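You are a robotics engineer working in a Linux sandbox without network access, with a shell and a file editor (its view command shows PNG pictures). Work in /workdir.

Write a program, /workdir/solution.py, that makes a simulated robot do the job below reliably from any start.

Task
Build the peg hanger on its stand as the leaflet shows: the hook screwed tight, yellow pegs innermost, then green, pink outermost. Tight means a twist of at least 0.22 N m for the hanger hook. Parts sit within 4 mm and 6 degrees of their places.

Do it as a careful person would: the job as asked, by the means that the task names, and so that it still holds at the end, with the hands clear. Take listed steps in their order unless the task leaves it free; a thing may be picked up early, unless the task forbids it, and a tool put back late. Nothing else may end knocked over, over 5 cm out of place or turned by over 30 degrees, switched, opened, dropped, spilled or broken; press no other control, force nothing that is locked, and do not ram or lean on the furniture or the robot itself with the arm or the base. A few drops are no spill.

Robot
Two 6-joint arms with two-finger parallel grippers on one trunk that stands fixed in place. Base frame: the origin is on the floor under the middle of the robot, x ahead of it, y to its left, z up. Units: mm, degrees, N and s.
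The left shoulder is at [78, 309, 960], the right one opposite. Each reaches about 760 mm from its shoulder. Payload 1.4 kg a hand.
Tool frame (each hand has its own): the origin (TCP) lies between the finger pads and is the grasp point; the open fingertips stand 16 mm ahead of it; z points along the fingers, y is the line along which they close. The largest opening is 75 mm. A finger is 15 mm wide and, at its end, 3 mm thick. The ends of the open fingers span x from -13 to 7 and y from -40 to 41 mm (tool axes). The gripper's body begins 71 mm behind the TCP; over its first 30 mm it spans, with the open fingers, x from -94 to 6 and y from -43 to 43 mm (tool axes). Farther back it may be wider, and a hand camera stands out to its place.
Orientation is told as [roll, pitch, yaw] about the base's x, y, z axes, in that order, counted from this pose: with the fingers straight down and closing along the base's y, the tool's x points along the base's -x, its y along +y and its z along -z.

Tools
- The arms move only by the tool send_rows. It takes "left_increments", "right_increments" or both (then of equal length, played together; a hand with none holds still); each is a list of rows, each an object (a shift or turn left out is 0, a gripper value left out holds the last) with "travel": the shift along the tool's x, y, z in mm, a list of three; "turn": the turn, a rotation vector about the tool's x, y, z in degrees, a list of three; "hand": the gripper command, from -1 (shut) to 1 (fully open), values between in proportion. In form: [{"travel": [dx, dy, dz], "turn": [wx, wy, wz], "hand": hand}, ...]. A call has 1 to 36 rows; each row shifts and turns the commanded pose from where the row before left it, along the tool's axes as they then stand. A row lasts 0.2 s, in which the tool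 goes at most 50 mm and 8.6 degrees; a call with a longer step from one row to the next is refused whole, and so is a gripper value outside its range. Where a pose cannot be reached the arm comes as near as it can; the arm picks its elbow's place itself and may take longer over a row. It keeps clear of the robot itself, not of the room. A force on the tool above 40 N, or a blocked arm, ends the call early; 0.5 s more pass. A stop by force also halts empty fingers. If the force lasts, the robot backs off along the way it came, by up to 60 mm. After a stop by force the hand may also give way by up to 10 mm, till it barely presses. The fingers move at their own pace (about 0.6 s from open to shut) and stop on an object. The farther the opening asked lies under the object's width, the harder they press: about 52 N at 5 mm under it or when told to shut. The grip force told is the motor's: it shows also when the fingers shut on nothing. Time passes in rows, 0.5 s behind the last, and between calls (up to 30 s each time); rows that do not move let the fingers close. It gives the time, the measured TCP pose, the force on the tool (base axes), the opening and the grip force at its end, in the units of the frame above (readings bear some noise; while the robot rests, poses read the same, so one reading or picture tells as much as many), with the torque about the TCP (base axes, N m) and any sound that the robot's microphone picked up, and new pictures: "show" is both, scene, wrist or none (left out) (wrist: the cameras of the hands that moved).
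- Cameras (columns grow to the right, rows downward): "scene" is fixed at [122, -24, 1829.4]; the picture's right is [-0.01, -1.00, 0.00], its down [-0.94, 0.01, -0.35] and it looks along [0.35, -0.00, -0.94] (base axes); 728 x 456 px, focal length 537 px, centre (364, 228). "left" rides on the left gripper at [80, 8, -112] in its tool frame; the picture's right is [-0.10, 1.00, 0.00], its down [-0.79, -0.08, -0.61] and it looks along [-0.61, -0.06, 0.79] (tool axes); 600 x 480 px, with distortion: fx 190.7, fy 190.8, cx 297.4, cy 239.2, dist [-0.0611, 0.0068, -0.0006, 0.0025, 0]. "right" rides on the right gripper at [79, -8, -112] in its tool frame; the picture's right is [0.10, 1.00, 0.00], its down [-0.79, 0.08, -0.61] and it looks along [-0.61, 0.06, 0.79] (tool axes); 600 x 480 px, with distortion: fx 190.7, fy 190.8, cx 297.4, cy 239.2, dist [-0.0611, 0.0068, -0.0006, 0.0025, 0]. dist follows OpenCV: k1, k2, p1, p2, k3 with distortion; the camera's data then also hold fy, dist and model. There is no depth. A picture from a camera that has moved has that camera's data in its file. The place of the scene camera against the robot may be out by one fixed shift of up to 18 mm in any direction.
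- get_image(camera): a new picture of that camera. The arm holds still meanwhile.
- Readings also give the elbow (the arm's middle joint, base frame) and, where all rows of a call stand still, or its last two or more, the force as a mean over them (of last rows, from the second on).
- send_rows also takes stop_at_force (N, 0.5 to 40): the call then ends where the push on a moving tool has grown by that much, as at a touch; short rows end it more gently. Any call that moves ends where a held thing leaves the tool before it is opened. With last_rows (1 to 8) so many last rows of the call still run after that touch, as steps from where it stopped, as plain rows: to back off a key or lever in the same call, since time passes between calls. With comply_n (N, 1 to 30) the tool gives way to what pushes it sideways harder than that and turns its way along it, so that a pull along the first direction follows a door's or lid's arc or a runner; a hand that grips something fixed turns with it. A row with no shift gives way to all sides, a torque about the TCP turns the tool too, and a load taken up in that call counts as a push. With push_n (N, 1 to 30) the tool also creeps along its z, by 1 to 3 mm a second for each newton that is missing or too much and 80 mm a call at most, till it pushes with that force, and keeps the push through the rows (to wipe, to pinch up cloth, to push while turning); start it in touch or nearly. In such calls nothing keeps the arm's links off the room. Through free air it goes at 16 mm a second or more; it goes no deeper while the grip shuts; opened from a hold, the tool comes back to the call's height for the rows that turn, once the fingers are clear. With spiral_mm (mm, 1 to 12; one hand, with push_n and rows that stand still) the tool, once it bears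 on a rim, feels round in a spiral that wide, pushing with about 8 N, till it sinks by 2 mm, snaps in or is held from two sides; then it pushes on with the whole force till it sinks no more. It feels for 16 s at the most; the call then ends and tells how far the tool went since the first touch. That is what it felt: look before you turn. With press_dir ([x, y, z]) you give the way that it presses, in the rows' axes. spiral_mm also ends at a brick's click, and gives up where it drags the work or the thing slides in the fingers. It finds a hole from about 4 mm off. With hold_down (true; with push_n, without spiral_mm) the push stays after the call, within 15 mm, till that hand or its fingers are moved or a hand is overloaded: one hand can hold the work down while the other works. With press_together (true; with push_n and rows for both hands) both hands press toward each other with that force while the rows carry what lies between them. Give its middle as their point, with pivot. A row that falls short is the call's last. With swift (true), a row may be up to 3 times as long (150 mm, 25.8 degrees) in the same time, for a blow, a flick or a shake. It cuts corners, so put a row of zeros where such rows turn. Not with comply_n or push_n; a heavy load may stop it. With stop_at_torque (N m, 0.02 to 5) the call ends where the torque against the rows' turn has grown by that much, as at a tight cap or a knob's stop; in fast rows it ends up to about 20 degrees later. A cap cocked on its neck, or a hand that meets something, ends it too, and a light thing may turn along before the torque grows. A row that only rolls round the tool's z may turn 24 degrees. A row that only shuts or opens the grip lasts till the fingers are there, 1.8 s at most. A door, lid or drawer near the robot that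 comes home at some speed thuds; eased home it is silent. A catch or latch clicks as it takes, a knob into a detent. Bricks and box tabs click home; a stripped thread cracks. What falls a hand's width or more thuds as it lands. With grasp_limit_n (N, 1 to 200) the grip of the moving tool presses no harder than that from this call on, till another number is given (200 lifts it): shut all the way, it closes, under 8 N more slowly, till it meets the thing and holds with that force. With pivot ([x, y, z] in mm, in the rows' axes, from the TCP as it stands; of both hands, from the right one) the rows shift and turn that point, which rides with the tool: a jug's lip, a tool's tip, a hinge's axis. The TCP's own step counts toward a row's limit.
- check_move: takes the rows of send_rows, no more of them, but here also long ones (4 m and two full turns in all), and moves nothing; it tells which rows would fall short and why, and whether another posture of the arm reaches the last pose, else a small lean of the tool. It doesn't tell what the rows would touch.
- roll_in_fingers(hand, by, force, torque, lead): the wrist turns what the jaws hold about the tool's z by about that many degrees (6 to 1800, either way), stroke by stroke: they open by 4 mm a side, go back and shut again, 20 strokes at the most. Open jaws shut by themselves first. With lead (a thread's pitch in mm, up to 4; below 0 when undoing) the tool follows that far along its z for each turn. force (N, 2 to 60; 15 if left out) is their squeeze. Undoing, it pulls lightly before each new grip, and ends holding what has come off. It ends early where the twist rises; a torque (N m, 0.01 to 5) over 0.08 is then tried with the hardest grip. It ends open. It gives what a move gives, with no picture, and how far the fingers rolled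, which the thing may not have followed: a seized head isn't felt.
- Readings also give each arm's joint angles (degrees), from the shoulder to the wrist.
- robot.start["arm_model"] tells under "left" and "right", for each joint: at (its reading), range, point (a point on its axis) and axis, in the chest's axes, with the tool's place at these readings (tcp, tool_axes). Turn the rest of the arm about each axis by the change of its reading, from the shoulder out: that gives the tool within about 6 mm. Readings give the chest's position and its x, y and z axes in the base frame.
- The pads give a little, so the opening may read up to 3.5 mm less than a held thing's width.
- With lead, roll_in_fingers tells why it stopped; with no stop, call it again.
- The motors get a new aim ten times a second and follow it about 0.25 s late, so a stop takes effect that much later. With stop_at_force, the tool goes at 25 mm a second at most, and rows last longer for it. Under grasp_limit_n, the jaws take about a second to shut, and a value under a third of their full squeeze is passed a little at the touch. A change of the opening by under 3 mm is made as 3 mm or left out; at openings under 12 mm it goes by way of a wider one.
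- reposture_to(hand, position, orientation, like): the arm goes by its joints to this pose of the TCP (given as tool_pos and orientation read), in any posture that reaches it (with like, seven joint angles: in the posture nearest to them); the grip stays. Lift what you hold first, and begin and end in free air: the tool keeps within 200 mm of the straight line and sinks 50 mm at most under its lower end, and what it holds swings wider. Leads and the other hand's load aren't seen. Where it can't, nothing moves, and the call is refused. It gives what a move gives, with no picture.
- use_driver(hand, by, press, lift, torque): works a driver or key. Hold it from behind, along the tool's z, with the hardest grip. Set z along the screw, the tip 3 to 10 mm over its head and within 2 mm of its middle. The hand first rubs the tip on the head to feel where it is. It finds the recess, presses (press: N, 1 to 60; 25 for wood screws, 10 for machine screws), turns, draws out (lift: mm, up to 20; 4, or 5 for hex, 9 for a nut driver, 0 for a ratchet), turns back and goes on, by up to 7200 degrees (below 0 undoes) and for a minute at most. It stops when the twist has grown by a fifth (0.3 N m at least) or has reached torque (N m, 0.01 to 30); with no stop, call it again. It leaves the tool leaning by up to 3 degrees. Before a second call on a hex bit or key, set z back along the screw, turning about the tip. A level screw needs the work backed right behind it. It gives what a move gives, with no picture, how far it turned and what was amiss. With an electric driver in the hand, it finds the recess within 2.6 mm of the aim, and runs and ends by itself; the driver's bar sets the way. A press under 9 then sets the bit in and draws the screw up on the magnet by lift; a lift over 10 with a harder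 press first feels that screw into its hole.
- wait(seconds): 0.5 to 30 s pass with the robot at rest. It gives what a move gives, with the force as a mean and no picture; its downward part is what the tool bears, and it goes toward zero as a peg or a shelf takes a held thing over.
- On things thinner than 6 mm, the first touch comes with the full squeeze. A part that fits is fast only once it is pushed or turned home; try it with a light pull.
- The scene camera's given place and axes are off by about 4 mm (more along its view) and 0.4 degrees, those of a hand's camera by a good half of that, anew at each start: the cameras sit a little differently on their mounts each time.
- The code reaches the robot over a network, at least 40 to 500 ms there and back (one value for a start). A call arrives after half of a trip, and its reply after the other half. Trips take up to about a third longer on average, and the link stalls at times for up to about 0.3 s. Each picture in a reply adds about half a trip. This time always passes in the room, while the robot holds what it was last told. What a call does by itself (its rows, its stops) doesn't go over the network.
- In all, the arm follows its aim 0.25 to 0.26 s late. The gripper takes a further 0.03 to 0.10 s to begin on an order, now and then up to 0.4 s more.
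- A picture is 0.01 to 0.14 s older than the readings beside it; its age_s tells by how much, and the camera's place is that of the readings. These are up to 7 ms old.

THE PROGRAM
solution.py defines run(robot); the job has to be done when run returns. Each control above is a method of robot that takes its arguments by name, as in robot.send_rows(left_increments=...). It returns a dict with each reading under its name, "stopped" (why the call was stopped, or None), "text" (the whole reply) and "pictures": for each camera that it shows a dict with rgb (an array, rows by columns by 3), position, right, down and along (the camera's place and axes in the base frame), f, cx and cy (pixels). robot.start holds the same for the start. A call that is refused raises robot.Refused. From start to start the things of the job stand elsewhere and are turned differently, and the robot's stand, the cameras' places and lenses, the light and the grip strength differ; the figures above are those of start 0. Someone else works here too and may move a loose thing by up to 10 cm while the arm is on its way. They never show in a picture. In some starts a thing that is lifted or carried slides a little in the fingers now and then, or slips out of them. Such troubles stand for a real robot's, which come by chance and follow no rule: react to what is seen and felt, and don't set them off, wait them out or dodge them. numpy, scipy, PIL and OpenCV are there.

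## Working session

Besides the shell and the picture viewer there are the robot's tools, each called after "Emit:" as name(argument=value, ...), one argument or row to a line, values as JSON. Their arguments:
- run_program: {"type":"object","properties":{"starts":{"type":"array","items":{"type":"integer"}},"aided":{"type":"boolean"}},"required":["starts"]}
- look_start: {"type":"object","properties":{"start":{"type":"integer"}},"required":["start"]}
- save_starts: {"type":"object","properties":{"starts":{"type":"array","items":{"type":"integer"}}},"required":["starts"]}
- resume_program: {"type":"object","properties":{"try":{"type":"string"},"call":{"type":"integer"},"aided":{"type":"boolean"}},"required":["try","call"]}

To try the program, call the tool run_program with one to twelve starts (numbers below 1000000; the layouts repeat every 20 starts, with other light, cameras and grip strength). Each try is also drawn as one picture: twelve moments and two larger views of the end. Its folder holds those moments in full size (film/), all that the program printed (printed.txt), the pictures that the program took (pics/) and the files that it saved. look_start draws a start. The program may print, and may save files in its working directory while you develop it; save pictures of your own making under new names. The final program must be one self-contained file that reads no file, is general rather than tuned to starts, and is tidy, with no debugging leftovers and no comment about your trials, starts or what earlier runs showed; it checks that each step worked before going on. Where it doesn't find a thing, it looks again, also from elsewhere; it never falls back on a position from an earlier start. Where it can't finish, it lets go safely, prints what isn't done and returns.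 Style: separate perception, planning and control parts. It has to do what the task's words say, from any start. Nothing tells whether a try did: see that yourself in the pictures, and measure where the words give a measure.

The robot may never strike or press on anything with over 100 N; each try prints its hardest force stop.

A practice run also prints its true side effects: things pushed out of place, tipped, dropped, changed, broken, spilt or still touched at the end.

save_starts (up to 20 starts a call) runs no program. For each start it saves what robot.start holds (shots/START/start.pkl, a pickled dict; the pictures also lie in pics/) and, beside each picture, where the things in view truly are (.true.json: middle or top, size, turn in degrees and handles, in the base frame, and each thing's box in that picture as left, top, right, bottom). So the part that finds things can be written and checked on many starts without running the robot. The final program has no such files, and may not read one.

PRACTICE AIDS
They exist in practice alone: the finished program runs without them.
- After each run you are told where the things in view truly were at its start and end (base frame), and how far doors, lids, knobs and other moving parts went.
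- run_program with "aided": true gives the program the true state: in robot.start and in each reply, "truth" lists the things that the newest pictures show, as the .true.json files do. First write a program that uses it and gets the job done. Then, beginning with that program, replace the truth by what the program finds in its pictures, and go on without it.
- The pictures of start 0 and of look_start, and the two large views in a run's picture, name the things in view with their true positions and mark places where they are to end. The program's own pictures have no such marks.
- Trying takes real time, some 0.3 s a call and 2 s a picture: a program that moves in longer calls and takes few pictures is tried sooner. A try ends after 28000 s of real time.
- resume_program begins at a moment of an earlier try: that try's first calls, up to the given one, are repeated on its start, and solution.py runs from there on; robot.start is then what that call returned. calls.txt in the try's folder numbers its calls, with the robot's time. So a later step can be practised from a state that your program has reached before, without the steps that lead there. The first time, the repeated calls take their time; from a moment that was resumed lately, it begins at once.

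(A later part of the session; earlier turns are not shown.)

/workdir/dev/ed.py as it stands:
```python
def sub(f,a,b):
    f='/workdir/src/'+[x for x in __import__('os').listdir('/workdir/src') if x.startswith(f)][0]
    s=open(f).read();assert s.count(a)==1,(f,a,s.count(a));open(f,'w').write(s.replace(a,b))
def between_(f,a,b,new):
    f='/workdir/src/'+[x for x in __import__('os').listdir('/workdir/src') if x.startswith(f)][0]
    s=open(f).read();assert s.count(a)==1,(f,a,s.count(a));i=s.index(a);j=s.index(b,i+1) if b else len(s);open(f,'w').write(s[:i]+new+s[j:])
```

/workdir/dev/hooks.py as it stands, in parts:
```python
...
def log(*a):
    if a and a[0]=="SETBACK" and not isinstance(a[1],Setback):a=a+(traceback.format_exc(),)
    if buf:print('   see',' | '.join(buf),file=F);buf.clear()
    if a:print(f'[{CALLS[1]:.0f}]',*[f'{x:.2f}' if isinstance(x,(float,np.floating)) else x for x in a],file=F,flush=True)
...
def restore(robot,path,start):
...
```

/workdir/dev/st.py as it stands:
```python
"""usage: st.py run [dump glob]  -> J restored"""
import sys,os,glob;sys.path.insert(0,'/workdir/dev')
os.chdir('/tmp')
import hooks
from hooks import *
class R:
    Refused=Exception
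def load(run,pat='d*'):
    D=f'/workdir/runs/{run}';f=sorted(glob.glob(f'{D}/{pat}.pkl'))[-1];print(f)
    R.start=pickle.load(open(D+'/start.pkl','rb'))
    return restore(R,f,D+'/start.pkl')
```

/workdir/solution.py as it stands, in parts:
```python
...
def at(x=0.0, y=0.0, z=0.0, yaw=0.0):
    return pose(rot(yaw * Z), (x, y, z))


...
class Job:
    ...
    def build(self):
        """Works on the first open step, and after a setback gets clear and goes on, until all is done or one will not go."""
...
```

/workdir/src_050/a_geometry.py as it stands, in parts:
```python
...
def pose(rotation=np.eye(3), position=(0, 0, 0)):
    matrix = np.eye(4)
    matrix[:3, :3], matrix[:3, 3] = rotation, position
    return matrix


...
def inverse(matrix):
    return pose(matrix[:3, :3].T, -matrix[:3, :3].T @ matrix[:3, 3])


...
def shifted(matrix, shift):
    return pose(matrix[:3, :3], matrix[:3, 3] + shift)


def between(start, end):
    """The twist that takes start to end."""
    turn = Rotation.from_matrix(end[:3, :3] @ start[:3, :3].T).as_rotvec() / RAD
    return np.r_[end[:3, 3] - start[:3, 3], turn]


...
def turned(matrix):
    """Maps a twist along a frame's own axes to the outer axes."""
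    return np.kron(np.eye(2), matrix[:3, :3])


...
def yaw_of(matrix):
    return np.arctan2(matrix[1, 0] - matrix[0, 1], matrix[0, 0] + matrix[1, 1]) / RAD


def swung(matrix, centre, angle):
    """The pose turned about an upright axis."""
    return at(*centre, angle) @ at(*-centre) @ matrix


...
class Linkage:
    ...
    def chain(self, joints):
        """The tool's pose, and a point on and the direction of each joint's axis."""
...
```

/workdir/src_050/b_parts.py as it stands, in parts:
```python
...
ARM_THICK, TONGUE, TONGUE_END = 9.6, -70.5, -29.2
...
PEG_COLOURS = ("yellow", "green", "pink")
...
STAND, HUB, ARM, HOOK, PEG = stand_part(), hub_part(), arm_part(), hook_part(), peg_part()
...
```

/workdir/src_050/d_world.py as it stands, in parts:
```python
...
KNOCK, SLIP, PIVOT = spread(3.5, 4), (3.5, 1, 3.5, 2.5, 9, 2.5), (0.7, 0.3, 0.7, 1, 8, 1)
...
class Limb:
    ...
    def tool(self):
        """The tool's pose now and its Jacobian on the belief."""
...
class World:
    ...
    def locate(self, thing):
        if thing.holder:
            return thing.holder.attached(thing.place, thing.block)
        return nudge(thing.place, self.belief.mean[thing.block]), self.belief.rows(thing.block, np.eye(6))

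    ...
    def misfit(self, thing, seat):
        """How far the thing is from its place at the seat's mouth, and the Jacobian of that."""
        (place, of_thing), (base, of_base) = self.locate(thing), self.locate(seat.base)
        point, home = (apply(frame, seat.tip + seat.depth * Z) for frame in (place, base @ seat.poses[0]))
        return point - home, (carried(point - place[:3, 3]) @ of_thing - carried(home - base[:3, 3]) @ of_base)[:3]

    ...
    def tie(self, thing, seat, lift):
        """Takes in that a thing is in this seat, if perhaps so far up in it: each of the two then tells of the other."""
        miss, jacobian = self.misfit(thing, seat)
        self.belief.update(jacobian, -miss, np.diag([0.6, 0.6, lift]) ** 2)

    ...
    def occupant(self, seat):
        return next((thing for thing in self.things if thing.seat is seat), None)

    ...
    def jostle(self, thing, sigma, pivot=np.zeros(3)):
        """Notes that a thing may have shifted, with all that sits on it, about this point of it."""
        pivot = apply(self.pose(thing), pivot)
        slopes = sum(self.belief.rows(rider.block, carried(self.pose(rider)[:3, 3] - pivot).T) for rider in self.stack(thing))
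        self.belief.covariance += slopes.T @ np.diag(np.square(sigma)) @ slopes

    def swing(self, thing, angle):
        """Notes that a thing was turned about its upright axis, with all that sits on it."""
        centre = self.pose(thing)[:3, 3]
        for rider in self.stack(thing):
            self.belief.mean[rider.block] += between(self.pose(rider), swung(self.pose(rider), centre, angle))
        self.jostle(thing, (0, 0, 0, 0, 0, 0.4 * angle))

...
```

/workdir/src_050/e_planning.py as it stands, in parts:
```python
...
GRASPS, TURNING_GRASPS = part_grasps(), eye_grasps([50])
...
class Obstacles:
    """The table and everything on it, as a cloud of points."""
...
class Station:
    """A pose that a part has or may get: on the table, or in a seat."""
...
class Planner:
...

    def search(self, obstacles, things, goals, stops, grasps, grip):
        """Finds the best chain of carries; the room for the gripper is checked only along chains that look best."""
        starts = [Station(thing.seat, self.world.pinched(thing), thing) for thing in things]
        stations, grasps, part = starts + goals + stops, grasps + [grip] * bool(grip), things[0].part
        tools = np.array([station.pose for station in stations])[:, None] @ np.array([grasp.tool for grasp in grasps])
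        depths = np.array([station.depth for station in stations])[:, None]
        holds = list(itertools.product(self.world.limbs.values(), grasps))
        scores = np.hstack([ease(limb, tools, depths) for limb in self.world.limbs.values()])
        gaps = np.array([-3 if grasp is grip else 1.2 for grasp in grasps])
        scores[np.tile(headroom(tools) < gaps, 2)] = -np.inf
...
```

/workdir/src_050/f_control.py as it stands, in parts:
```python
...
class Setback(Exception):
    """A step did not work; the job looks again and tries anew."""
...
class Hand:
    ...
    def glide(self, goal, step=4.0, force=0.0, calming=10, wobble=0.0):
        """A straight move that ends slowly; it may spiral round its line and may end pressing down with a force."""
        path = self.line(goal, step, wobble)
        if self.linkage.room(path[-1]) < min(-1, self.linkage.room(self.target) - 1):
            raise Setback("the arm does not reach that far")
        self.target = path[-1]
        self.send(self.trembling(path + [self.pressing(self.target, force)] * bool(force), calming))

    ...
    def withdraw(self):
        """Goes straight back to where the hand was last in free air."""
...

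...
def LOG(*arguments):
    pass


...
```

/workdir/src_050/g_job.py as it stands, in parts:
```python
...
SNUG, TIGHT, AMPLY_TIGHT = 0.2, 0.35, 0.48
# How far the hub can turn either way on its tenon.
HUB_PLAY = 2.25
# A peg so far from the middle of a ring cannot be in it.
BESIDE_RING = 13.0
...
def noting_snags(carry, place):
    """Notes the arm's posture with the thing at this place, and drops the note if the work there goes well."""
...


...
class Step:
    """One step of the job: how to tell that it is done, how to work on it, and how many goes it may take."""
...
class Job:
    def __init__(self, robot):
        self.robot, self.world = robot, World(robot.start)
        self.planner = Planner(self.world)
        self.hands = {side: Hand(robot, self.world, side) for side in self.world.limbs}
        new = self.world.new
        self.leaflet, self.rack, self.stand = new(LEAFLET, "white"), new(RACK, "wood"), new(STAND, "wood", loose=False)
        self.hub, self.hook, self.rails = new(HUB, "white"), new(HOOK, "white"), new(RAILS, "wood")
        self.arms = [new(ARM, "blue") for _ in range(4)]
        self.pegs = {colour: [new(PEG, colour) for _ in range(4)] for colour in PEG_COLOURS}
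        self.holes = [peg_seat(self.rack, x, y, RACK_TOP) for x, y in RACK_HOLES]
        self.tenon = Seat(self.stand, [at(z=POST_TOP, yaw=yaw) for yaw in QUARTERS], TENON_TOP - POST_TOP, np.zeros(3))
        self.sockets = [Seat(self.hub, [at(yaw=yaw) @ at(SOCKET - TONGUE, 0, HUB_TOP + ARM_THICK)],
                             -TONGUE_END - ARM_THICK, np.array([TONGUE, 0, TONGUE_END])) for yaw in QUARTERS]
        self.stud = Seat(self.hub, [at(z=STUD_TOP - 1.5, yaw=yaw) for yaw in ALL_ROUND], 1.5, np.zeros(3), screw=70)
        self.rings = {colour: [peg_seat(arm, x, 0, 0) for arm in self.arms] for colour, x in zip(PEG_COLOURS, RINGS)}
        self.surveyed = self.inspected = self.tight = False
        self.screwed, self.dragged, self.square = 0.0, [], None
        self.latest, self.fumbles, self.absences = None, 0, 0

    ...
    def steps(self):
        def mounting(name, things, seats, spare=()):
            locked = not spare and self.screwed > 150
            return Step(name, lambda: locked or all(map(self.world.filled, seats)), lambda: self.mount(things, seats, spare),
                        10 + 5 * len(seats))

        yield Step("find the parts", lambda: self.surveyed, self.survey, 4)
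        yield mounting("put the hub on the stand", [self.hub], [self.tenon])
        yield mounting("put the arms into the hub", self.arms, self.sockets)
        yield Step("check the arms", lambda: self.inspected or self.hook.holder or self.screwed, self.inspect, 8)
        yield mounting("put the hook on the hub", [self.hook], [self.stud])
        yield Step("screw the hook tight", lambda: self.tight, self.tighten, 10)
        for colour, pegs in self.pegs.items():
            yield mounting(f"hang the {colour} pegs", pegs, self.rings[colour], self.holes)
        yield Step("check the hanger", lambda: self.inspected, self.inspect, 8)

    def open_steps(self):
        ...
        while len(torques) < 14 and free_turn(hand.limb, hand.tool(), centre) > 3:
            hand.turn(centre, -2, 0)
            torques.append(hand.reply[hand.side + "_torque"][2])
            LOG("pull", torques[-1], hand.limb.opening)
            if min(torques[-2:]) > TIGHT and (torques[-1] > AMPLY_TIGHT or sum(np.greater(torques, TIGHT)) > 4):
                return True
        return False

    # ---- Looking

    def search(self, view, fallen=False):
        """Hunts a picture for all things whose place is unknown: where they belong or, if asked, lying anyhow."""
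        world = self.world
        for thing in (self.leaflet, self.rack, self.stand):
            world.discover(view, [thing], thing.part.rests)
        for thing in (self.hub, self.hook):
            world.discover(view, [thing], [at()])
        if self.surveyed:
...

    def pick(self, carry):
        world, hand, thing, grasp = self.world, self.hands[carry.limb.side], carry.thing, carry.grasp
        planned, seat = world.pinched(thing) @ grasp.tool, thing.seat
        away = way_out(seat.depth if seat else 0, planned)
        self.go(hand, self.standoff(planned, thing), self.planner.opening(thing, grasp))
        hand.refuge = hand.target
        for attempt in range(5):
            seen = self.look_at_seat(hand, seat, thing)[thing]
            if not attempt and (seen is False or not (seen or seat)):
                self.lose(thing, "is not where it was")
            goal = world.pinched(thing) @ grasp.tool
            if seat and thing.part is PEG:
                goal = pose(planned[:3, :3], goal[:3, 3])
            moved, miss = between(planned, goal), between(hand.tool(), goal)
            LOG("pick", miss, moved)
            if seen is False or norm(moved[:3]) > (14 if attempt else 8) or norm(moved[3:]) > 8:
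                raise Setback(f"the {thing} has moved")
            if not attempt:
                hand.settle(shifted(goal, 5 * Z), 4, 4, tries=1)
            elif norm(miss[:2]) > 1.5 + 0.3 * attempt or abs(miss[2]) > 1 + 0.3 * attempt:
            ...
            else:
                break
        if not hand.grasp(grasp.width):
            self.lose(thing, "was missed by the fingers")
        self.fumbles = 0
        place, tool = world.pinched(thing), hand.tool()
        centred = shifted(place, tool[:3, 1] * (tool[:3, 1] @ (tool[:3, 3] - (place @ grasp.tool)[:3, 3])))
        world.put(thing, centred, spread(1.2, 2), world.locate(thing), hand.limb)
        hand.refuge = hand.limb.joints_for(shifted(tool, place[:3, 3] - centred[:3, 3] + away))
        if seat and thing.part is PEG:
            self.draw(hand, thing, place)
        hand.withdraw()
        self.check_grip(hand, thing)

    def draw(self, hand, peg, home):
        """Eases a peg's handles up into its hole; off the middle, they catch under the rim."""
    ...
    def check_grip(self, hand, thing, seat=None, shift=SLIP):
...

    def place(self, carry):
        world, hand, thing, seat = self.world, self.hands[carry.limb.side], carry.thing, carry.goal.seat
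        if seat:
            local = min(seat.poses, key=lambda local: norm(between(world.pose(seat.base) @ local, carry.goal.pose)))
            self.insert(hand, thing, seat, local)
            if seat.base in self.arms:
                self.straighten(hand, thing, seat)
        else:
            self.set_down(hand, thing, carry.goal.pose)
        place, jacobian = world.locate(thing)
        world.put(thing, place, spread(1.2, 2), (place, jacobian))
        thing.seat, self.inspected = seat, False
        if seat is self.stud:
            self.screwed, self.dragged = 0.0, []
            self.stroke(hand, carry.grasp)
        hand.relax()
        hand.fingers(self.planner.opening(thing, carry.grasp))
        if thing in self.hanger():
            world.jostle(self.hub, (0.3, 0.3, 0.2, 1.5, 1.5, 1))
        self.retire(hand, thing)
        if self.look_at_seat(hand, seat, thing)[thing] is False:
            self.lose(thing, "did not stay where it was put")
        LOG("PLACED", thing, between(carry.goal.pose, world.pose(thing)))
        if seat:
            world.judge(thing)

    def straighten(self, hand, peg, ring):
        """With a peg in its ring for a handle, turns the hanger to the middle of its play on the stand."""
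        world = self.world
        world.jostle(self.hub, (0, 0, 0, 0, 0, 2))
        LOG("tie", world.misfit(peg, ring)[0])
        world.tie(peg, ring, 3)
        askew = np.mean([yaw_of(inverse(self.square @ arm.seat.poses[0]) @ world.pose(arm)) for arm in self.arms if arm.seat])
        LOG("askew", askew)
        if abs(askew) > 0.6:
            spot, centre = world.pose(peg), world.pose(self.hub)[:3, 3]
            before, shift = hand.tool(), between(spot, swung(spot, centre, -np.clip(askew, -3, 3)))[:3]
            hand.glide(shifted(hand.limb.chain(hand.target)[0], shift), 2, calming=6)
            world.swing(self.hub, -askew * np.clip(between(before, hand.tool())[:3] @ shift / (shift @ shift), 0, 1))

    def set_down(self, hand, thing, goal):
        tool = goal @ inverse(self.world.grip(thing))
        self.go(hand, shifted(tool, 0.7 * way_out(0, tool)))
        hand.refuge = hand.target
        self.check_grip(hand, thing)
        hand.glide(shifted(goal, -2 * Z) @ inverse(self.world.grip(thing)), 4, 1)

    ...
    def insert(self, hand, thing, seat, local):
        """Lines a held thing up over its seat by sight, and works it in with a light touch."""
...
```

```bash
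cd /workdir && sed -n 1,20p src/b_parts.py && sed -n 61,96p src/b_parts.py && sed -n '/def jostle/,/^    def [a-z_]*(self.*$/p;/def swing/,/^$/p' src/d_world.py && cat src/f_control.py
```

```text
# ======================================================================================
# Shapes of the things and of the robot
# ======================================================================================

TABLE = 740.0
TABLE_AREA = np.array([[320.0, -560.0], [900.0, 560.0]])
POST_TOP, TENON_TOP = 85.5, 98.4
HUB_TOP, STUD_TOP = 27.7, 51.5
SOCKET = 17.5
ARM_THICK, TONGUE, TONGUE_END = 9.6, -70.5, -29.2
RINGS = (-20.0, 20.0, 60.0)
RAIL_TOP, RACK_TOP = 26.8, 90.0
PEG_HEAD, PEG_HANDLES, PEG_LENGTH = 13.2, 39.5, 92.0
HOOK_EYE, HOOK_HOME, THREAD_PITCH = 52.5, HUB_TOP + ARM_THICK, 2.5
RACK_HOLES = [(x, y) for x in (-50, 0, 50) for y in (-69, -23, 23, 69)]
PEG_COLOURS = ("yellow", "green", "pink")


def arm_part():
    flat = (-ARM_THICK, 0)
    rings = [Cylinder(14.9, *flat, at(x), [Cylinder(9.25, -ARM_THICK - 0.1, 0.1, at(x))]) for x in RINGS]
    necks = [box((x + 11, x + 29), both(6.95), flat) for x in RINGS[:2]]
    bar = box((-75, RINGS[0] - 10), both(9.85), flat)
    tongue = box((TONGUE - 3.9, TONGUE + 3.9), both(5.9), (TONGUE_END, -1))
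    body = Body(rings + necks + [bar, tongue]).sample()
    return Part("arm", body, 360, lying(body, -Z, Y, -Y, Y - 0.45 * Z, -Y - 0.45 * Z, Z), [at(yaw=180), at(2 * RINGS[1], yaw=180)])


def hook_part():
    upright = pose(rot(90 * X), (0, 0, HOOK_EYE))
    mouth = Solid([(x, y, z + HOOK_EYE) for x, z in ((0, 0), (-40, -8), (-40, -40), (0, -40)) for y in both(3.85)])
    eye = Cylinder(22, *both(3.75), upright, [Cylinder(15, *both(3.85), upright), mouth])
    body = Body([Cylinder(26, 0, 4.8), Cylinder(14.2, 4, 20), Cylinder(4.3, 19, 33), eye]).sample()
    return Part("hook", body, 360, lying(body, -Z, Y + 0.3 * Z, 0.3 * Z - Y, X, -X), [at(yaw=180)])


def peg_part():
    profile = ((7.3, -PEG_HANDLES), (5.4, -PEG_HANDLES), (2.2, -62), (-0.1, -66), (-0.1, -68), (5.5, -68))
    handles = [Solid([(x, side * y, z) for x in both(4) for y, z in profile]) for side in (-1, 1)]
    jaws = Solid([(x, y, z) for x in both(4) for half, z in ((5.5, -67.9), (5.5, -80), (2.8, -PEG_LENGTH)) for y in both(half)])
    knob = [Cylinder(11.1, -PEG_HEAD, 0), Cylinder(8.9, -21, -PEG_HEAD + 1), cone((8.8, -20.9), (1.9, -28))]
    body = Body([*knob, Cylinder(1.9, -52, -22), *handles, jaws]).sample()
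    return Part("peg", body, 360, lying(body, X, X + Y, Y, Y - X))


def rack_part():
    legs = [box(both(75), (95.4, 104.6), (0, RACK_TOP), at(yaw=yaw)) for yaw in (0, 180)]
    return Part("rack", Body([box(both(75), both(104.6), (RACK_TOP - 8, RACK_TOP))] + legs, 4).sample(), 180)


def rails_part():
    rails = [box((x - 4.8, x + 4.8), both(100), (0, RAIL_TOP)) for x in (-46, 40)]
    ties = [box((-46, 40), (y - 4, y + 4), (0, 8)) for y in both(96)]
    return Part("rails", Body(rails + ties).sample(), 360)
    def jostle(self, thing, sigma, pivot=np.zeros(3)):
        """Notes that a thing may have shifted, with all that sits on it, about this point of it."""
        pivot = apply(self.pose(thing), pivot)
        slopes = sum(self.belief.rows(rider.block, carried(self.pose(rider)[:3, 3] - pivot).T) for rider in self.stack(thing))
        self.belief.covariance += slopes.T @ np.diag(np.square(sigma)) @ slopes

    def swing(self, thing, angle):
    def swing(self, thing, angle):
        """Notes that a thing was turned about its upright axis, with all that sits on it."""
        centre = self.pose(thing)[:3, 3]
        for rider in self.stack(thing):
            self.belief.mean[rider.block] += between(self.pose(rider), swung(self.pose(rider), centre, angle))
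        self.jostle(thing, (0, 0, 0, 0, 0, 0.4 * angle))



# ======================================================================================
# Control
# ======================================================================================

class Setback(Exception):
    """A step did not work; the job looks again and tries anew."""


class Resistance(Setback):
    """A turn has met with the torque at which it was to stop."""


class Ruin(Setback):
    """Something has gone wrong that the job cannot mend."""


class Hand:
    """Drives one soft arm.  Its joints stick, so fine moves carry a small tremor that dies away."""
    STIFFNESS = np.array([80, 80, 80, 10, 10, 10]) * RAD
    FRICTION = np.array([0.25, 0.2, 0.25, 0.42, 0.55, 0.38])
    FRICTION_PER_LOAD = np.array([0, 0.09, 0.06, 0.25, 0.2, 0])
    TREMOR_SIGNS = np.array([1, 1, -1, -1, -1, 1])

    def __init__(self, robot, world, side):
        self.robot, self.world, self.side = robot, world, side
        self.limb = world.limbs[side]
        self.linkage = self.limb.linkage
        self.aim, self.target = told_pose(robot.start, side), self.limb.joints
        self.reply, self.refuge, self.misses, self.adrift = robot.start, None, np.zeros((0, 6)), True

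    def take(self, reply):
        """Notes the readings.  A stop is a setback, unless the arm was only held up when it had arrived."""
        self.reply = reply
        NOTE(self, reply)
        for side, limb in self.world.limbs.items():
            limb.note(limb.linkage.backward(told_pose(reply, side)))
            limb.opening = reply[side + "_gripper_width"]
        if reply["stopped"]:
            self.aim, self.adrift = told_pose(reply, self.side), True
            if "blocked" not in reply["stopped"] or np.abs(self.limb.joints - self.target).max() > 1.5:
                self.target = self.limb.joints
                raise (Resistance if "torque grew" in reply["stopped"] else Setback)(reply["stopped"])
        if "out of reach" in reply["text"]:
            self.anchor()
            raise Setback("the arm fell short")

    def anchor(self):
        """Makes the robot's commanded pose known: the rows only add to it, and a stop sets it adrift.

        Close to its own body the robot may refuse this; it is then done before the next sweep.
        """
        self.aim, self.target, self.adrift = told_pose(self.reply, self.side), self.limb.joints, False
        try:
            self.take(self.robot.reposture_to(hand=self.side, position=self.reply[self.side + "_tool_pos"],
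                                              orientation=self.reply[self.side + "_orientation"],
                                              like=self.reply[self.side + "_joint angles"]))
        except self.robot.Refused:
            self.adrift = True

    def send(self, path, opening=None, **options):
        """Commands these joint angles, one after the other."""
        rows = []
        for joints in path:
            limits = self.linkage.limits
            goal = self.linkage.forward(np.clip(joints, limits[:, 0] + (1, 1, -3, 1, 1, 1), limits[:, 1] - 1))
            goal = shifted(goal, self.trim(goal[:3, 3]))
            start, twist = self.aim, between(self.aim, goal)
            count = int(max(norm(twist[:3]) / 48, norm(twist[3:]) / 8.3)) + 1
            for share in np.arange(1, count + 1) / count:
                ahead = nudge(start, share * twist)
                step = between(np.eye(4), inverse(self.aim) @ ahead)
                rows.append({"travel": step[:3].tolist(), "turn": step[3:].tolist()})
                self.aim = ahead
        if opening is not None:
            rows[0]["hand"] = 2 * opening / FULL_OPENING - 1
        for first in range(0, len(rows), 36):
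            self.take(self.robot.send_rows(**{self.side + "_increments": rows[first:first + 36]}, **options))
            if self.reply["stopped"]:
                break

    def trembling(self, path, calming=10, strength=1.6):
        """The path with a tremor on it, which fades while the arm stays at its end."""
        sizes = np.r_[np.full(len(path), strength), np.linspace(strength, 0.55, calming), 0]
        path = list(path) + [path[-1]] * (calming + 1)
        tremor = self.TREMOR_SIGNS * (self.FRICTION + self.FRICTION_PER_LOAD * np.abs(self.limb.gravity(self.target)))
        return [joints + tremor * size * (-1) ** row for row, (joints, size) in enumerate(zip(path, sizes))]

    def tool(self):
        return self.limb.tool()[0]

    def sweep(self, waypoints, opening=None):
        """A quick move through free air that ends slowly."""
        if self.adrift:
            self.anchor()
        path = spaced(self.linkage, [self.target] + waypoints, 30, 7)
        quick, slow = path[:-1], spaced(self.linkage, ([self.target] + path)[-2:], 6, 2)
        self.target = waypoints[-1]
        self.send(quick + self.trembling(slow, 7), opening)
        miss = self.correct()
        if norm(miss[:3]) > 15 or norm(miss[3:]) > 3:
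            self.misses, self.adrift = self.misses[1:], True
            raise Setback("the arm did not get there")

    def correct(self):
        """At rest in free air: gives the twist that is missing to the target, and allows for it from now on."""
        tool = self.linkage.forward(self.limb.joints)
        miss, trim = between(tool, self.linkage.forward(self.target)), self.trim(tool[:3, 3])
        LOG("  miss", self.side, miss, trim, self.target)
        self.misses = np.vstack([np.r_[tool[:3, 3], np.clip(miss[:3] + trim, -8, 8)], self.misses])
        return miss

    def trim(self, position):
        """The shift of the command that makes up for the misses noted lately near this position."""
        weights = 0.75 ** np.arange(len(self.misses)) * np.exp(-0.5 * (norm(self.misses[:, :3] - position) / 70) ** 2)
        return weights @ self.misses[:, 3:] / (weights.sum() + 0.9)

    def line(self, goal, step, wobble):
        start = self.limb.chain(self.target)[0]
        twist = between(start, goal)
        count = int(1.3 * max(norm(twist[:3]), 2 * norm(twist[3:])) / step) + 1
        tools = [shifted(nudge(start, twist * np.sin(row / count * np.pi / 2)), wobble * np.sqrt(row / count) * rot(50 * row * Z) @ X)
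                 for row in range(1, count)]
        return [self.limb.joints_for(tool) for tool in tools + [goal]]

    def glide(self, goal, step=4.0, force=0.0, calming=10, wobble=0.0):
        """A straight move that ends slowly; it may spiral round its line and may end pressing down with a force."""
        path = self.line(goal, step, wobble)
        if self.linkage.room(path[-1]) < min(-1, self.linkage.room(self.target) - 1):
            raise Setback("the arm does not reach that far")
        self.target = path[-1]
        self.send(self.trembling(path + [self.pressing(self.target, force)] * bool(force), calming))

    def turn(self, centre, angle, force, stop_at_torque=None):
        """Swings the tool round an upright axis while it presses down; with no torque to stop at, it trembles."""
        start, count = self.limb.chain(self.target)[0], int(abs(angle) / 3) + 1
        path = [self.limb.joints_for(swung(start, centre, angle * (row + 1) / count)) for row in range(count)]
        self.target, path = path[-1], [self.pressing(joints, force) for joints in path]
        if stop_at_torque:
            self.send(path, stop_at_torque=stop_at_torque)
        else:
            self.send(self.trembling(path, 7))

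    def pressing(self, joints, force):
        """The command, a little past these angles, at which the tool bears down with this force."""
        return joints - self.linkage.jacobian(joints)[2] * force / RAD / 1000 / self.STIFFNESS

    def settle(self, goal, across, upright, point=None, tries=3):
        """Brings the tool, or a point that it carries, to rest at the goal in free air."""
        point = goal[:3, 3] if point is None else point
        for _ in range(tries):
            self.glide(goal, 8)
            miss = carried(point - goal[:3, 3]) @ self.correct()
            if norm(miss[:2]) < across and abs(miss[2]) < upright:
                return

    def withdraw(self):
        """Goes straight back to where the hand was last in free air."""
        self.glide(self.limb.chain(self.linkage.within(self.refuge, 1))[0], 7, calming=3)
        self.refuge = None

    def relax(self):
        """Takes all load off the arm where it stands."""
        self.target = self.limb.joints
        self.send(self.trembling([self.target], 4, 0.9))

    def fingers(self, opening):
        self.send([self.target] * 5, opening)

    def grasp(self, width):
        """Shuts the fingers and tells whether they hold something so wide."""
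        self.fingers(0)
        LOG("shut", self.limb.opening, width)
        return -4 < self.limb.opening - width < 2.5

    def view(self):
        return self.world.view(self.side, self.robot.get_image(camera=self.side)["pictures"][self.side])


def LOG(*arguments):
    pass


def NOTE(*arguments):
    pass
```

```bash
cd /workdir && cat > dev/n23.py <<'EOF'
import sys;sys.path.insert(0,'/workdir/dev')
from st import *
import re
def off(a):return (a%90)-45
def state(D,n):
    v=pickle.load(open(f'{D}/v{n:03d}.pkl','rb'))
    H=[t[2] for t in v['things'] if t[0]=='hub'][0];est=[np.nan]*4
    for t in v['things']:
        if t[0]=='arm' and t[2][2,3]>850 and not t[3]:
            a=yaw_of(t[2]);est[int(a%360//90)]=off(a)
    return off(yaw_of(H)),np.array(est)
for run in sys.argv[1:]:
    D='/workdir/runs/'+run;n=0;print(run);what=''
    for l in open(D+'/log.txt'):
        m=re.findall(r'#(\d+)',l)
        if m:n=int(m[-1])
        if 'PLAN' in l:
            g=re.findall(r'\[ *(-?[\d.]+) +(-?[\d.]+) +(-?[\d.]+) *\]',l)[1];what=' '.join(l.split()[2:5])+' q%d'%(np.degrees(np.arctan2(float(g[1]),float(g[0])-535))%360//90)
        if 'askew' in l:what+=' ask'+l.split()[-1]
        if 'DUMP' in l and n>20 or 'END' in l:
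            h,e=state(D,n);print('  %-34s hub %4.1f rel'%(what,h),np.round(e-np.nanmedian(e),1),'med %.1f'%np.nanmedian(e));what=l.split()[2][6:] if 'DUMP' in l else ''
EOF
python3 dev/n23.py 051_start179 051_start172 051_start173 2>&1 | grep -v Warn
```

```text
  h,e=state(D,n);print('  %-34s hub %4.1f rel'%(what,h),np.round(e-np.nanmedian(e),1),'med %.1f'%np.nanmedian(e));what=l.split()[2][6:] if 'DUMP' in l else ''
051_start179
  blue arm left q3                   hub -0.1 rel [nan nan nan  0.] med -0.3
  blue arm left q1                   hub -0.2 rel [ nan  0.2  nan -0.2] med -0.2
  blue arm left q2                   hub -0.1 rel [ nan  0.1  nan -0.1] med -0.2
  blue arm right q0                  hub -0.7 rel [ 0.   0.1  nan -0.1] med -0.4
  blue arm left q2                   hub -0.6 rel [ 0.   0.1  nan -0.1] med -0.4
  blue arm right q2                  hub  0.3 rel [ 0.1  0.2 -0.1 -0.2] med 0.1
  check_the_arms_1                   hub  0.2 rel [-0.1  0.4 -0.   0. ] med -0.0
  white hook left q3                 hub -2.3 rel [ 0.1  0.2 -0.1 -0.2] med -2.5
  screw_the_hook_tight_1             hub -2.5 rel [-0.3  0.8 -0.6  0.3] med -2.5
  yellow peg left q0 ask-0.62        hub  0.1 rel [ 0.5  0.9 -0.6 -0.5] med 0.0
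  yellow peg right q1 ask0.15        hub -2.2 rel [-0.2  0.6  0.2 -0.6] med -2.4
  yellow peg right q3 ask-0.92       hub -0.1 rel [-0.1  0.5  0.1 -1.5] med -0.1
  yellow peg right q2 ask-0.58       hub -0.4 rel [-0.   0.5  0.  -0.9] med -0.5
  green peg left q0 ask-1.22         hub  1.4 rel [ 0.7 -0.1 -0.1  0.1] med 1.0
  green peg right q1 ask-0.13        hub -0.4 rel [-0.2  0.2  0.5 -1.4] med -0.6
  green peg right q3 ask-1.88        hub  0.6 rel [ 0.2  0.7 -0.2 -3.1] med 0.6
  green peg right q2 ask0.03         hub  0.7 rel [-0.2  0.2  0.3 -3. ] med 0.7
  pink peg left q0 ask-0.41          hub  0.1 rel [-0.1  0.4  0.1 -3.1] med 0.0
  pink peg right q1 ask0.35          hub  0.3 rel [ 0.  -0.   0.5 -3. ] med 0.1
  pink peg right q3 ask-0.15         hub  0.5 rel [ 0.3  0.3 -0.3 -2.8] med 0.1
  pink peg right q2 ask-0.48         hub  0.5 rel [ 0.3 -0.3  0.4 -2.2] med 0.0
  check_the_hanger_1                 hub  0.5 rel [-0.1  0.2  0.1 -2.6] med 0.1
051_start172
  white hub left q1                  hub -1.0 rel [nan nan nan nan] med nan
  blue arm left q3                   hub -0.0 rel [nan nan nan  0.] med -0.3
  blue arm left q1                   hub  0.2 rel [ nan  0.2  nan -0.2] med 0.1
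  blue arm left q2                   hub  0.3 rel [ nan  0.2  nan -0.2] med 0.1
  blue arm right q0                  hub -0.3 rel [ 0.   0.1  nan -0.1] med -0.2
  blue arm right q2                  hub -2.6 rel [-0.8  0.4 -0.1  0.1] med -0.5
  check_the_arms_1                   hub -1.6 rel [-0.2  0.3  0.  -0. ] med -0.5
  white hook left q1                 hub -2.1 rel [ 0.   0.2 -0.  -0.4] med -1.9
  screw_the_hook_tight_1             hub -0.9 rel [-0.1  0.7 -0.2  0.1] med -1.2
  yellow peg left q0 ask-0.04        hub -0.7 rel [ 1.4  0.1 -0.1 -1. ] med -0.4
  yellow peg right q1 ask-1.38       hub -1.4 rel [ 0.5  0.2 -0.2 -0.7] med -1.3
  yellow peg right q3 ask-2.03       hub  1.2 rel [ 0.2  0.3 -0.2 -2.2] med 1.3
  yellow peg right q2 ask0.40        hub  1.2 rel [ 0.1  0.2 -0.1 -1.8] med 1.2
  green peg left q0 ask-0.46         hub  0.4 rel [ 0.6 -0.5  0.5 -1.3] med 0.2
  green peg right q1 ask-0.24        hub  0.4 rel [ 0.5 -0.3  0.3 -1.6] med 0.3
  green peg right q3 ask-1.11        hub  1.0 rel [ 0.3  0.4 -0.3 -1.7] med 1.0
  green peg right q2 ask0.40         hub  1.2 rel [-0.1  0.2  0.1 -1.7] med 1.2
  pink peg left q0 ask0.52           hub  1.1 rel [-0.1  0.1  0.5 -1.1] med 0.8
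  pink peg right q1 ask0.53          hub  0.8 rel [-0.   0.   1.1 -1.4] med 0.7
  pink peg right q3 ask-0.35         hub -0.3 rel [ 0.1  0.  -0.  -2.3] med -0.4
  pink peg right q2 ask-0.88         hub  1.1 rel [-0.1  0.2  0.1 -2.2] med 1.0
  check_the_hanger_1                 hub  1.0 rel [-0.   0.3  0.  -2.5] med 0.8
051_start173
  white hub left q2                  hub  0.1 rel [nan nan nan nan] med nan
  blue arm left q3                   hub -0.1 rel [nan nan nan  0.] med -0.2
  blue arm left q1                   hub  0.0 rel [ nan  0.2  nan -0.2] med 0.1
  blue arm left q2                   hub -0.0 rel [ nan  0.1  nan -0.1] med 0.1
  blue arm right q0                  hub -0.1 rel [ 0.   0.   nan -0.1] med 0.2
  blue arm left q2                   hub -0.1 rel [ 0.   0.   nan -0.1] med 0.1
  blue arm right q2                  hub -0.6 rel [ 0.   0.1 -0.  -0.3] med -0.7
  check_the_arms_1                   hub -0.7 rel [-0.   0.3  0.  -0.2] med -0.8
  white hook left q2                 hub -1.9 rel [ 0.3 -0.4  0.3 -0.3] med -2.1
  screw_the_hook_tight_1             hub -1.9 rel [ 0.   0.7 -0.4 -0. ] med -2.1
  yellow peg left q0 ask2.30         hub  0.9 rel [ 0.2  0.9 -0.2 -0.4] med 0.6
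  yellow peg right q1 ask2.77        hub -2.4 rel [-0.2  1.   0.2 -0.3] med -2.9
  yellow peg right q3 ask-2.39       hub  2.6 rel [-0.2  1.4  0.2 -1.6] med 2.1
  yellow peg right q2 ask1.53        hub  0.9 rel [-0.4  0.9  0.4 -1.6] med 0.6
  green peg left q0 ask1.64          hub  0.7 rel [-0.4  0.8  0.4 -2. ] med 0.5
  green peg right q1 ask0.74         hub -0.9 rel [-0.6  0.7  0.6 -1.8] med -1.1
  green peg right q3 ask-1.12        hub -1.6 rel [-0.4  0.9  0.4 -2.4] med -1.9
  green peg right q2 ask-2.10        hub  0.4 rel [-0.6  0.7  0.6 -2.6] med 0.0
  pink peg left q0 ask0.17           hub  0.7 rel [-0.9  0.9  1.4 -1.9] med 0.4
  pink peg right q1 ask0.20          hub  0.1 rel [-0.2  0.2  0.9 -2.2] med 0.1
  pink peg right q3 ask-0.65         hub  0.1 rel [-0.4  0.4  1.1 -2.5] med -0.2
  pink peg right q2 ask-0.76         hub  1.0 rel [-0.3  0.3  0.6 -2. ] med 0.6
  check_the_hanger_1                 hub  0.7 rel [-0.6  0.6  0.7 -2.3] med 0.3
```

```bash
cd /workdir && cat dev/ed.py && sed -n '/    def put/,/^$/p;/    def swing/,/^$/p;/    def measure/,/    def discover/p' src/d_world.py | head -120; grep -n "KNOCK *[=,]\|^KNOCK\|^SLIP\|^PIVOT" src/d_world.py | head -5; grep -n "swing(" src/*.py
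```

```text
def sub(f,a,b):
    f='/workdir/src/'+[x for x in __import__('os').listdir('/workdir/src') if x.startswith(f)][0]
    s=open(f).read();assert s.count(a)==1,(f,a,s.count(a));open(f,'w').write(s.replace(a,b))
def between_(f,a,b,new):
    f='/workdir/src/'+[x for x in __import__('os').listdir('/workdir/src') if x.startswith(f)][0]
    s=open(f).read();assert s.count(a)==1,(f,a,s.count(a));i=s.index(a);j=s.index(b,i+1) if b else len(s);open(f,'w').write(s[:i]+new+s[j:])
    def put(self, thing, place, sigma, like=None, holder=None):
        """Sets a thing's pose, as uncertain as the given (pose, Jacobian) that it hangs on, and sigma more."""
        jacobian = np.zeros((6, len(self.belief.mean)))
        if like:
            jacobian = carried(place[:3, 3] - like[0][:3, 3]) @ like[1]
        if holder:
            tool, of_tool = holder.tool()
            jacobian = turned(tool).T @ (jacobian - carried(place[:3, 3] - tool[:3, 3]) @ of_tool)
            place = inverse(tool) @ place
        thing.place, thing.holder, thing.seat, thing.home, self.belief.mean[thing.block] = place, holder, None, False, 0
        self.belief.redefine(thing.block, jacobian, sigma)

    def measure(self, view, thing, shift=None):
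        """Updates the belief by the thing's look in a picture.  True: seen; False: not there; None: no telling.

        With a shift that it may have had, the thing is sought that far; else it counts only where it was expected.
        """
        place, jacobian = self.relation(view, thing)
        expected, matcher = self.belief.spread_of(jacobian), self.matcher(view, thing)
        if not view.shows(apply(place, thing.part.body.core)).any():
            return None
        fit = matcher.fit(place, 2 * expected + np.diag(spread(0.5, 0.5) ** 2))
        for reach, doubtful in ((0.3, 0.75), (1, 0.68), (1, 0.6), (4, GOOD_FIT)) if shift is not None else ():
            if fit and fit.quality < doubtful:
                fit = matcher.better(fit, matcher.fit(place, 2 * expected + reach * self.mishap(thing, shift)), 0.02 + 0.03 * reach)
        if shift is not None and fit and not (thing.holder or thing.seat):
            fit = matcher.unmistaken(fit)
        TRACE(view, thing, fit, place, expected)
        if fit is None or fit.quality < (0.8 if thing.holder else 0.9 if matcher.pale and fit.evidence > 150 else 1) * GOOD_FIT:
            missing = fit and fit.seen > 0.45 and (fit.quality < 0.35 or not thing.seat)
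            return False if missing and shift is not None else None
        return self.absorb(view, thing, fit, shift)

    def absorb(self, view, thing, fit, shift=KNOCK):
        """Takes in a fit; one far off what was expected means that the thing, or else the hand, has shifted."""
        place, jacobian = self.relation(view, thing)
        moved = between(place, fit.pose)
        surprise = moved + fit.pull
        if surprise @ np.linalg.solve(self.belief.spread_of(jacobian) + fit.covariance, surprise) > (18 if shift is None else 25):
            if shift is None or thing.home and fit.evidence < 60:
                return None
            if thing.holder:
                axes = turned(thing.holder.tool()[0])
                self.belief.covariance[thing.block, thing.block] += axes.T @ self.mishap(thing, shift) @ axes
            elif norm(moved[3:]) > 90:
                self.put(thing, fit.pose, spread(10, 5))
                return self.absorb(view, thing, fit)
            elif thing.loose:
                self.jostle(thing, spread(norm(moved[:3]) + 0.5, norm(moved[3:]) + 0.5))
                if thing.seat and thing.seat.base.seat:
                    self.jostle(thing.seat.base, spread(0.3, 2))
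            if view.camera in self.limbs and not (thing.holder or view.placed):
                self.belief.loosen(self.limbs[view.camera].play, 3 * Limb.PLAY)
        self.belief.update(jacobian, surprise, fit.covariance)
        view.placed |= not thing.holder
        return True

    def discover(self, view, things, rests, slack=FLAT, support=None):
    def swing(self, thing, angle):
        """Notes that a thing was turned about its upright axis, with all that sits on it."""
        centre = self.pose(thing)[:3, 3]
        for rider in self.stack(thing):
            self.belief.mean[rider.block] += between(self.pose(rider), swung(self.pose(rider), centre, angle))
        self.jostle(thing, (0, 0, 0, 0, 0, 0.4 * angle))

4:KNOCK, SLIP, PIVOT = spread(3.5, 4), (3.5, 1, 3.5, 2.5, 9, 2.5), (0.7, 0.3, 0.7, 1, 8, 1)
src/d_world.py:408:    def swing(self, thing, angle):
src/g_job.py:537:            world.swing(self.hub, -askew * np.clip(between(before, hand.tool())[:3] @ shift / (shift @ shift), 0, 1))
```

```bash
cd /workdir && cat > /tmp/e1.py <<'EOF'
import sys;sys.path.insert(0,'/workdir/dev')
from ed import *
sub('g_','''# How far the hub can turn either way on its tenon.
HUB_PLAY = 2.25
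''','''# How far the hub can turn either way on its tenon, and how far an arm may point amiss: at its outer peg, a degree is 2.6 mm.
HUB_PLAY, ASKEW = 1.9, 1.0
''')
sub('g_','''        yield Step("check the hanger", lambda: self.inspected, self.inspect, 8)
''','''        yield Step("check the hanger", lambda: self.inspected, self.inspect, 14)
        yield Step("set the hanger square", lambda: self.tight and not self.crooked(), self.true_up, 6)
''')
sub('g_','''    # ---- Looking
''','''    # ---- Squaring up

    def askew(self):
        """By how many degrees each arm points amiss."""
        return {arm: yaw_of(inverse(self.square @ arm.seat.poses[0]) @ self.world.pose(arm)) for arm in self.arms if arm.seat}

    def crooked(self):
        """The arms to set right: those that are out of line with the rest, or else all of a hanger that is turned."""
        askew = self.askew()
        middle = np.median(list(askew.values()))
        odd = [arm for arm in askew if abs(askew[arm] - middle) > ASKEW]
        return odd or [arm for arm in askew if max(map(abs, askew.values())) > ASKEW]

    def true_up(self):
        """Takes hold of the outer peg of a crooked arm where it hangs, to straighten the hanger with it."""
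        LOG("TRUE UP", list(self.askew().values()))
        carry = self.planner.handle([self.world.occupant(ring) for ring in self.outer_rings if ring.base in self.crooked()])
        if carry is None:
            raise Setback("no way to take hold of the hanger")
        ring = carry.thing.seat
        with noting_snags(carry, self.world.pose(carry.thing)):
            self.take_hold(carry)
            self.straighten(self.hands[carry.limb.side], carry.thing, ring)
            self.let_go(carry, ring)

    def straighten(self, hand, peg, ring):
        """With a peg in its ring for a handle, turns the hanger to the middle of its play on the stand.

        With an outer peg it does so by sight, and first pulls a crooked arm into line against the end of that play.
        """
        world, arm, outer = self.world, ring.base, ring in self.outer_rings
        for attempt in range(10 if outer else 1):
            world.jostle(self.hub, (0, 0, 0, 0, 0, 2))
            world.jostle(arm, (0, 0, 0, 0, 0, 0.7), TONGUE * X)
            LOG("tie", world.misfit(peg, ring)[0])
            world.tie(peg, ring, 3)
            if outer:
                self.check_grip(hand, peg, ring, PIVOT)
            askew = self.askew()
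            own, rest = askew.pop(arm), np.median(list(askew.values()))
            angle, side = -(own + rest) / 2, np.sign(rest - own)
            if outer and attempt < 5 and abs(rest - own) > 0.7 * ASKEW:
                angle = side * max(HUB_PLAY, side * rest) - own
            LOG("askew", own, rest, angle, between(hand.tool(), hand.limb.chain(hand.target)[0])[:3])
            if abs(angle) < (0.3 if outer else 0.6) * ASKEW:
                return
            spot, centre = world.pose(peg), world.pose(self.hub)[:3, 3]
            before, shift = hand.tool(), between(spot, swung(spot, centre, np.clip(angle, -4, 4)))[:3]
            hand.glide(shifted(hand.limb.chain(hand.target)[0], shift), 2, calming=6)
            world.swing(self.hub, angle * np.clip(between(before, hand.tool())[:3] @ shift / (shift @ shift), 0, 1))

    # ---- Looking
''')
between_('g_','''    def straighten(self, hand, peg, ring):
        """With a peg in its ring for a handle, turns the hanger to the middle of its play on the stand."""''','    def set_down','')
sub('g_','''        self.surveyed = self.inspected = self.tight = False
''','''        self.outer_rings = self.rings[PEG_COLOURS[-1]]
        self.surveyed = self.inspected = self.tight = False
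''')
sub('g_','''    def pick(self, carry):
        world, hand, thing, grasp = self.world, self.hands[carry.limb.side], carry.thing, carry.grasp
''','''    def pick(self, carry):
        hand, thing, seat = self.hands[carry.limb.side], carry.thing, carry.thing.seat
        place = self.take_hold(carry)
        if seat and thing.part is PEG:
            self.draw(hand, thing, place)
        hand.withdraw()
        self.check_grip(hand, thing)

    def take_hold(self, carry):
        """Lines the fingers up on a thing by sight and shuts them; gives the pose that the thing had."""
        world, hand, thing, grasp = self.world, self.hands[carry.limb.side], carry.thing, carry.grasp
''')
sub('g_','''centred[:3, 3] + away))
        if seat and thing.part is PEG:
            self.draw(hand, thing, place)
        hand.withdraw()
        self.check_grip(hand, thing)
''','''centred[:3, 3] + away))
        return place
''')
sub('g_','''            self.set_down(hand, thing, carry.goal.pose)
        place, jacobian = world.locate(thing)
''','''            self.set_down(hand, thing, carry.goal.pose)
        self.let_go(carry, seat)

    def let_go(self, carry, seat):
        """Leaves a thing in its seat, the hook after a first turn, or on the table, and sees that it stays."""
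        world, hand, thing = self.world, self.hands[carry.limb.side], carry.thing
        place, jacobian = world.locate(thing)
''')
sub('e_','''    def search(self, obstacles, things, goals, stops, grasps, grip):
''','''    def handle(self, things):
        """The best way to take hold of one of these seated things, only to leave it where it is; or None."""
        stays = [Station(thing.seat, self.world.pose(thing), thing) for thing in things]
        return self.search(Obstacles(self.world), things, stays, [], GRASPS[things[0].part], None)

    def search(self, obstacles, things, goals, stops, grasps, grip):
''')
EOF
python3 /tmp/e1.py && cat > dev/n24.py <<'EOF'
import sys;sys.path.insert(0,'/workdir/dev')
from st import *
import time
for n in(179,177,173):
    J=load(f'051_start{n}');W=J.world
    print(np.round(list(J.askew().values()),1),len(J.crooked()))
    for ring in J.outer_rings:
        t=time.time();c=J.planner.handle([W.occupant(ring)]);print(W.pose(c.thing)[:3,3].round(),c.limb.side,round(c.score,1),(W.pose(c.thing)@c.grasp.tool)[:3,1:3].T.round(2).tolist(),round(time.time()-t,1))
EOF
python3 dev/n24.py; ls runs/051_start1{79,77,73,72}/d*check_the_hanger* runs/051_start1{79,73,69}/d*pink*
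```

```text
/workdir/runs/051_start179/d0752_check_the_hanger_1.pkl
[ 0.6  0.6  0.  -1.9] 1
[641. 105. 877.] left -2.6 [[0.71, 0.71, 0.01], [0.58, -0.58, -0.58]] 0.0
[ 431. -105.  877.] right -1.6 [[-0.1, 1.0, 0.0], [0.51, 0.05, -0.86]] 0.1
[430. 105. 877.] left -1.6 [[-0.01, 1.0, 0.01], [0.35, 0.01, -0.93]] 0.0
[ 638. -109.  876.] right -2.6 [[-0.64, 0.77, 0.02], [0.61, 0.53, -0.58]] 0.1
/workdir/runs/051_start177/d0729_check_the_hanger_1.pkl
[0.2 0.4 1.  1.7] 4
[425. 103. 875.] left -1.6 [[0.46, 0.89, 0.01], [0.24, -0.11, -0.96]] 0.0
[ 638. -104.  875.] right -2.6 [[-0.67, 0.74, -0.0], [0.57, 0.52, -0.63]] 0.1
[634. 107. 876.] left -2.6 [[0.69, 0.72, 0.0], [0.59, -0.57, -0.57]] 0.1
[ 430. -109.  876.] right -1.6 [[0.01, 1.0, 0.01], [0.49, 0.0, -0.87]] 0.0
/workdir/runs/051_start173/d0756_check_the_hanger_1.pkl
[ 1.  -1.3  0.4  1.4] 1
[423. 102. 877.] left -1.6 [[0.48, 0.88, 0.02], [0.25, -0.12, -0.96]] 0.0
[ 633. -108.  875.] right -2.6 [[-0.7, 0.72, -0.0], [0.55, 0.53, -0.64]] 0.0
[634. 104. 877.] left -2.3 [[0.68, 0.73, 0.0], [0.56, -0.52, -0.65]] 0.0
[ 427. -108.  876.] right -1.6 [[-1.0, 0.01, 0.01], [-0.01, 0.5, -0.86]] 0.0
runs/051_start169/d0647_hang_the_pink_pegs_1.pkl
runs/051_start169/d0678_hang_the_pink_pegs_2.pkl
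runs/051_start169/d0705_hang_the_pink_pegs_3.pkl
runs/051_start169/d0731_hang_the_pink_pegs_4.pkl
runs/051_start172/d0714_check_the_hanger_1.pkl
runs/051_start173/d0644_hang_the_pink_pegs_1.pkl
runs/051_start173/d0675_hang_the_pink_pegs_2.pkl
runs/051_start173/d0702_hang_the_pink_pegs_3.pkl
runs/051_start173/d0728_hang_the_pink_pegs_4.pkl
runs/051_start173/d0756_check_the_hanger_1.pkl
runs/051_start177/d0729_check_the_hanger_1.pkl
runs/051_start179/d0637_hang_the_pink_pegs_1.pkl
runs/051_start179/d0673_hang_the_pink_pegs_2.pkl
runs/051_start179/d0701_hang_the_pink_pegs_3.pkl
runs/051_start179/d0726_hang_the_pink_pegs_4.pkl
runs/051_start179/d0752_check_the_hanger_1.pkl
```

```bash
cd /workdir && cat > dev/res.py <<'EOF'
import sys,glob;sys.path.insert(0,'/workdir/dev')
import hooks
from hooks import *
CASES=[('051_start179',752),('051_start177',729),('051_start173',644),('051_start172',714),('051_start169',647),('051_start173',756)]
def when(run,call):
    return next(float(l.split()[1]) for l in open(f'/workdir/runs/{run}/calls.txt') if l.split()[0]==str(call))
def run(robot):
    r,c=min(CASES,key=lambda k:abs(when(*k)-robot.start['time']));D=f'/workdir/runs/{r}/'
    J=restore(robot,glob.glob(D+f'd{c:04d}*')[0],D+'start.pkl');J.square=J.square@at(yaw=-0.35)
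    try:J.build();log('FINAL',np.array(list(J.askew().values())))
    except Exception:log(traceback.format_exc());print(traceback.format_exc())
    log('END')
EOF
cp dev/res.py solution.py
```

```text
(no output)
```

Emit:
resume_program(
  try="051_start179",
  call=752,
)

```text
start 179: the program ran to its end; ended at 2222 s after 49 calls; force stops 0; side effects: none; picture: runs/053_start179/film.png
truly, at the start (base frame, mm): hanger hub middle [692.0, 205.0, 765.0], turned -109.0 degrees; hanger arm middle [409.0, 189.0, 761.0], turned -51.0 degrees; hanger arm middle [448.0, 220.0, 761.0], turned -51.0 degrees; hanger arm middle [486.0, 252.0, 761.0], turned -51.0 degrees; hanger arm middle [525.0, 284.0, 761.0], turned -51.0 degrees; hanging peg middle [510.0, -369.0, 797.0], turned -90.0 degrees; hanging peg middle [460.0, -231.0, 797.0], turned -90.0 degrees; hanging peg middle [460.0, -369.0, 797.0], turned -90.0 degrees; hanging peg middle [560.0, -369.0, 797.0], turned -90.0 degrees; hanging peg middle [460.0, -323.0, 797.0], turned -90.0 degrees; hanging peg middle [510.0, -277.0, 797.0], turned -90.0 degrees; hanging peg middle [560.0, -231.0, 797.0], turned -90.0 degrees; hanging peg middle [510.0, -231.0, 797.0], turned -90.0 degrees; hanging peg middle [560.0, -277.0, 797.0], turned -90.0 degrees; hanging peg middle [560.0, -323.0, 797.0], turned -90.0 degrees; hanging peg middle [460.0, -277.0, 797.0], turned -90.0 degrees
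truly, at the end (base frame, mm): hanger hub middle [535.0, 0.0, 850.0], turned -135.0 degrees; hanger arm middle [473.0, -62.0, 848.0], turned -135.0 degrees; hanger arm middle [598.0, 62.0, 848.0], turned 45.0 degrees; hanger arm middle [597.0, -63.0, 848.0], turned -46.0 degrees; hanger arm middle [473.0, 62.0, 848.0], turned 135.0 degrees; hanging peg middle [583.0, -49.0, 830.0], turned -77.0 degrees; hanging peg middle [584.0, 48.0, 830.0], turned -91.0 degrees; hanging peg middle [487.0, 49.0, 830.0], turned -104.0 degrees; hanging peg middle [487.0, -48.0, 830.0], turned -122.0 degrees; hanging peg middle [458.0, -76.0, 830.0], turned -92.0 degrees; hanging peg middle [611.0, -77.0, 830.0], turned -108.0 degrees; hanging peg middle [458.0, 77.0, 830.0], turned -76.0 degrees; hanging peg middle [612.0, 76.0, 830.0], turned -121.0 degrees; hanging peg middle [431.0, 105.0, 830.0], turned -92.0 degrees; hanging peg middle [639.0, -107.0, 830.0], turned -139.0 degrees; hanging peg middle [641.0, 104.0, 830.0], turned -92.0 degrees
```

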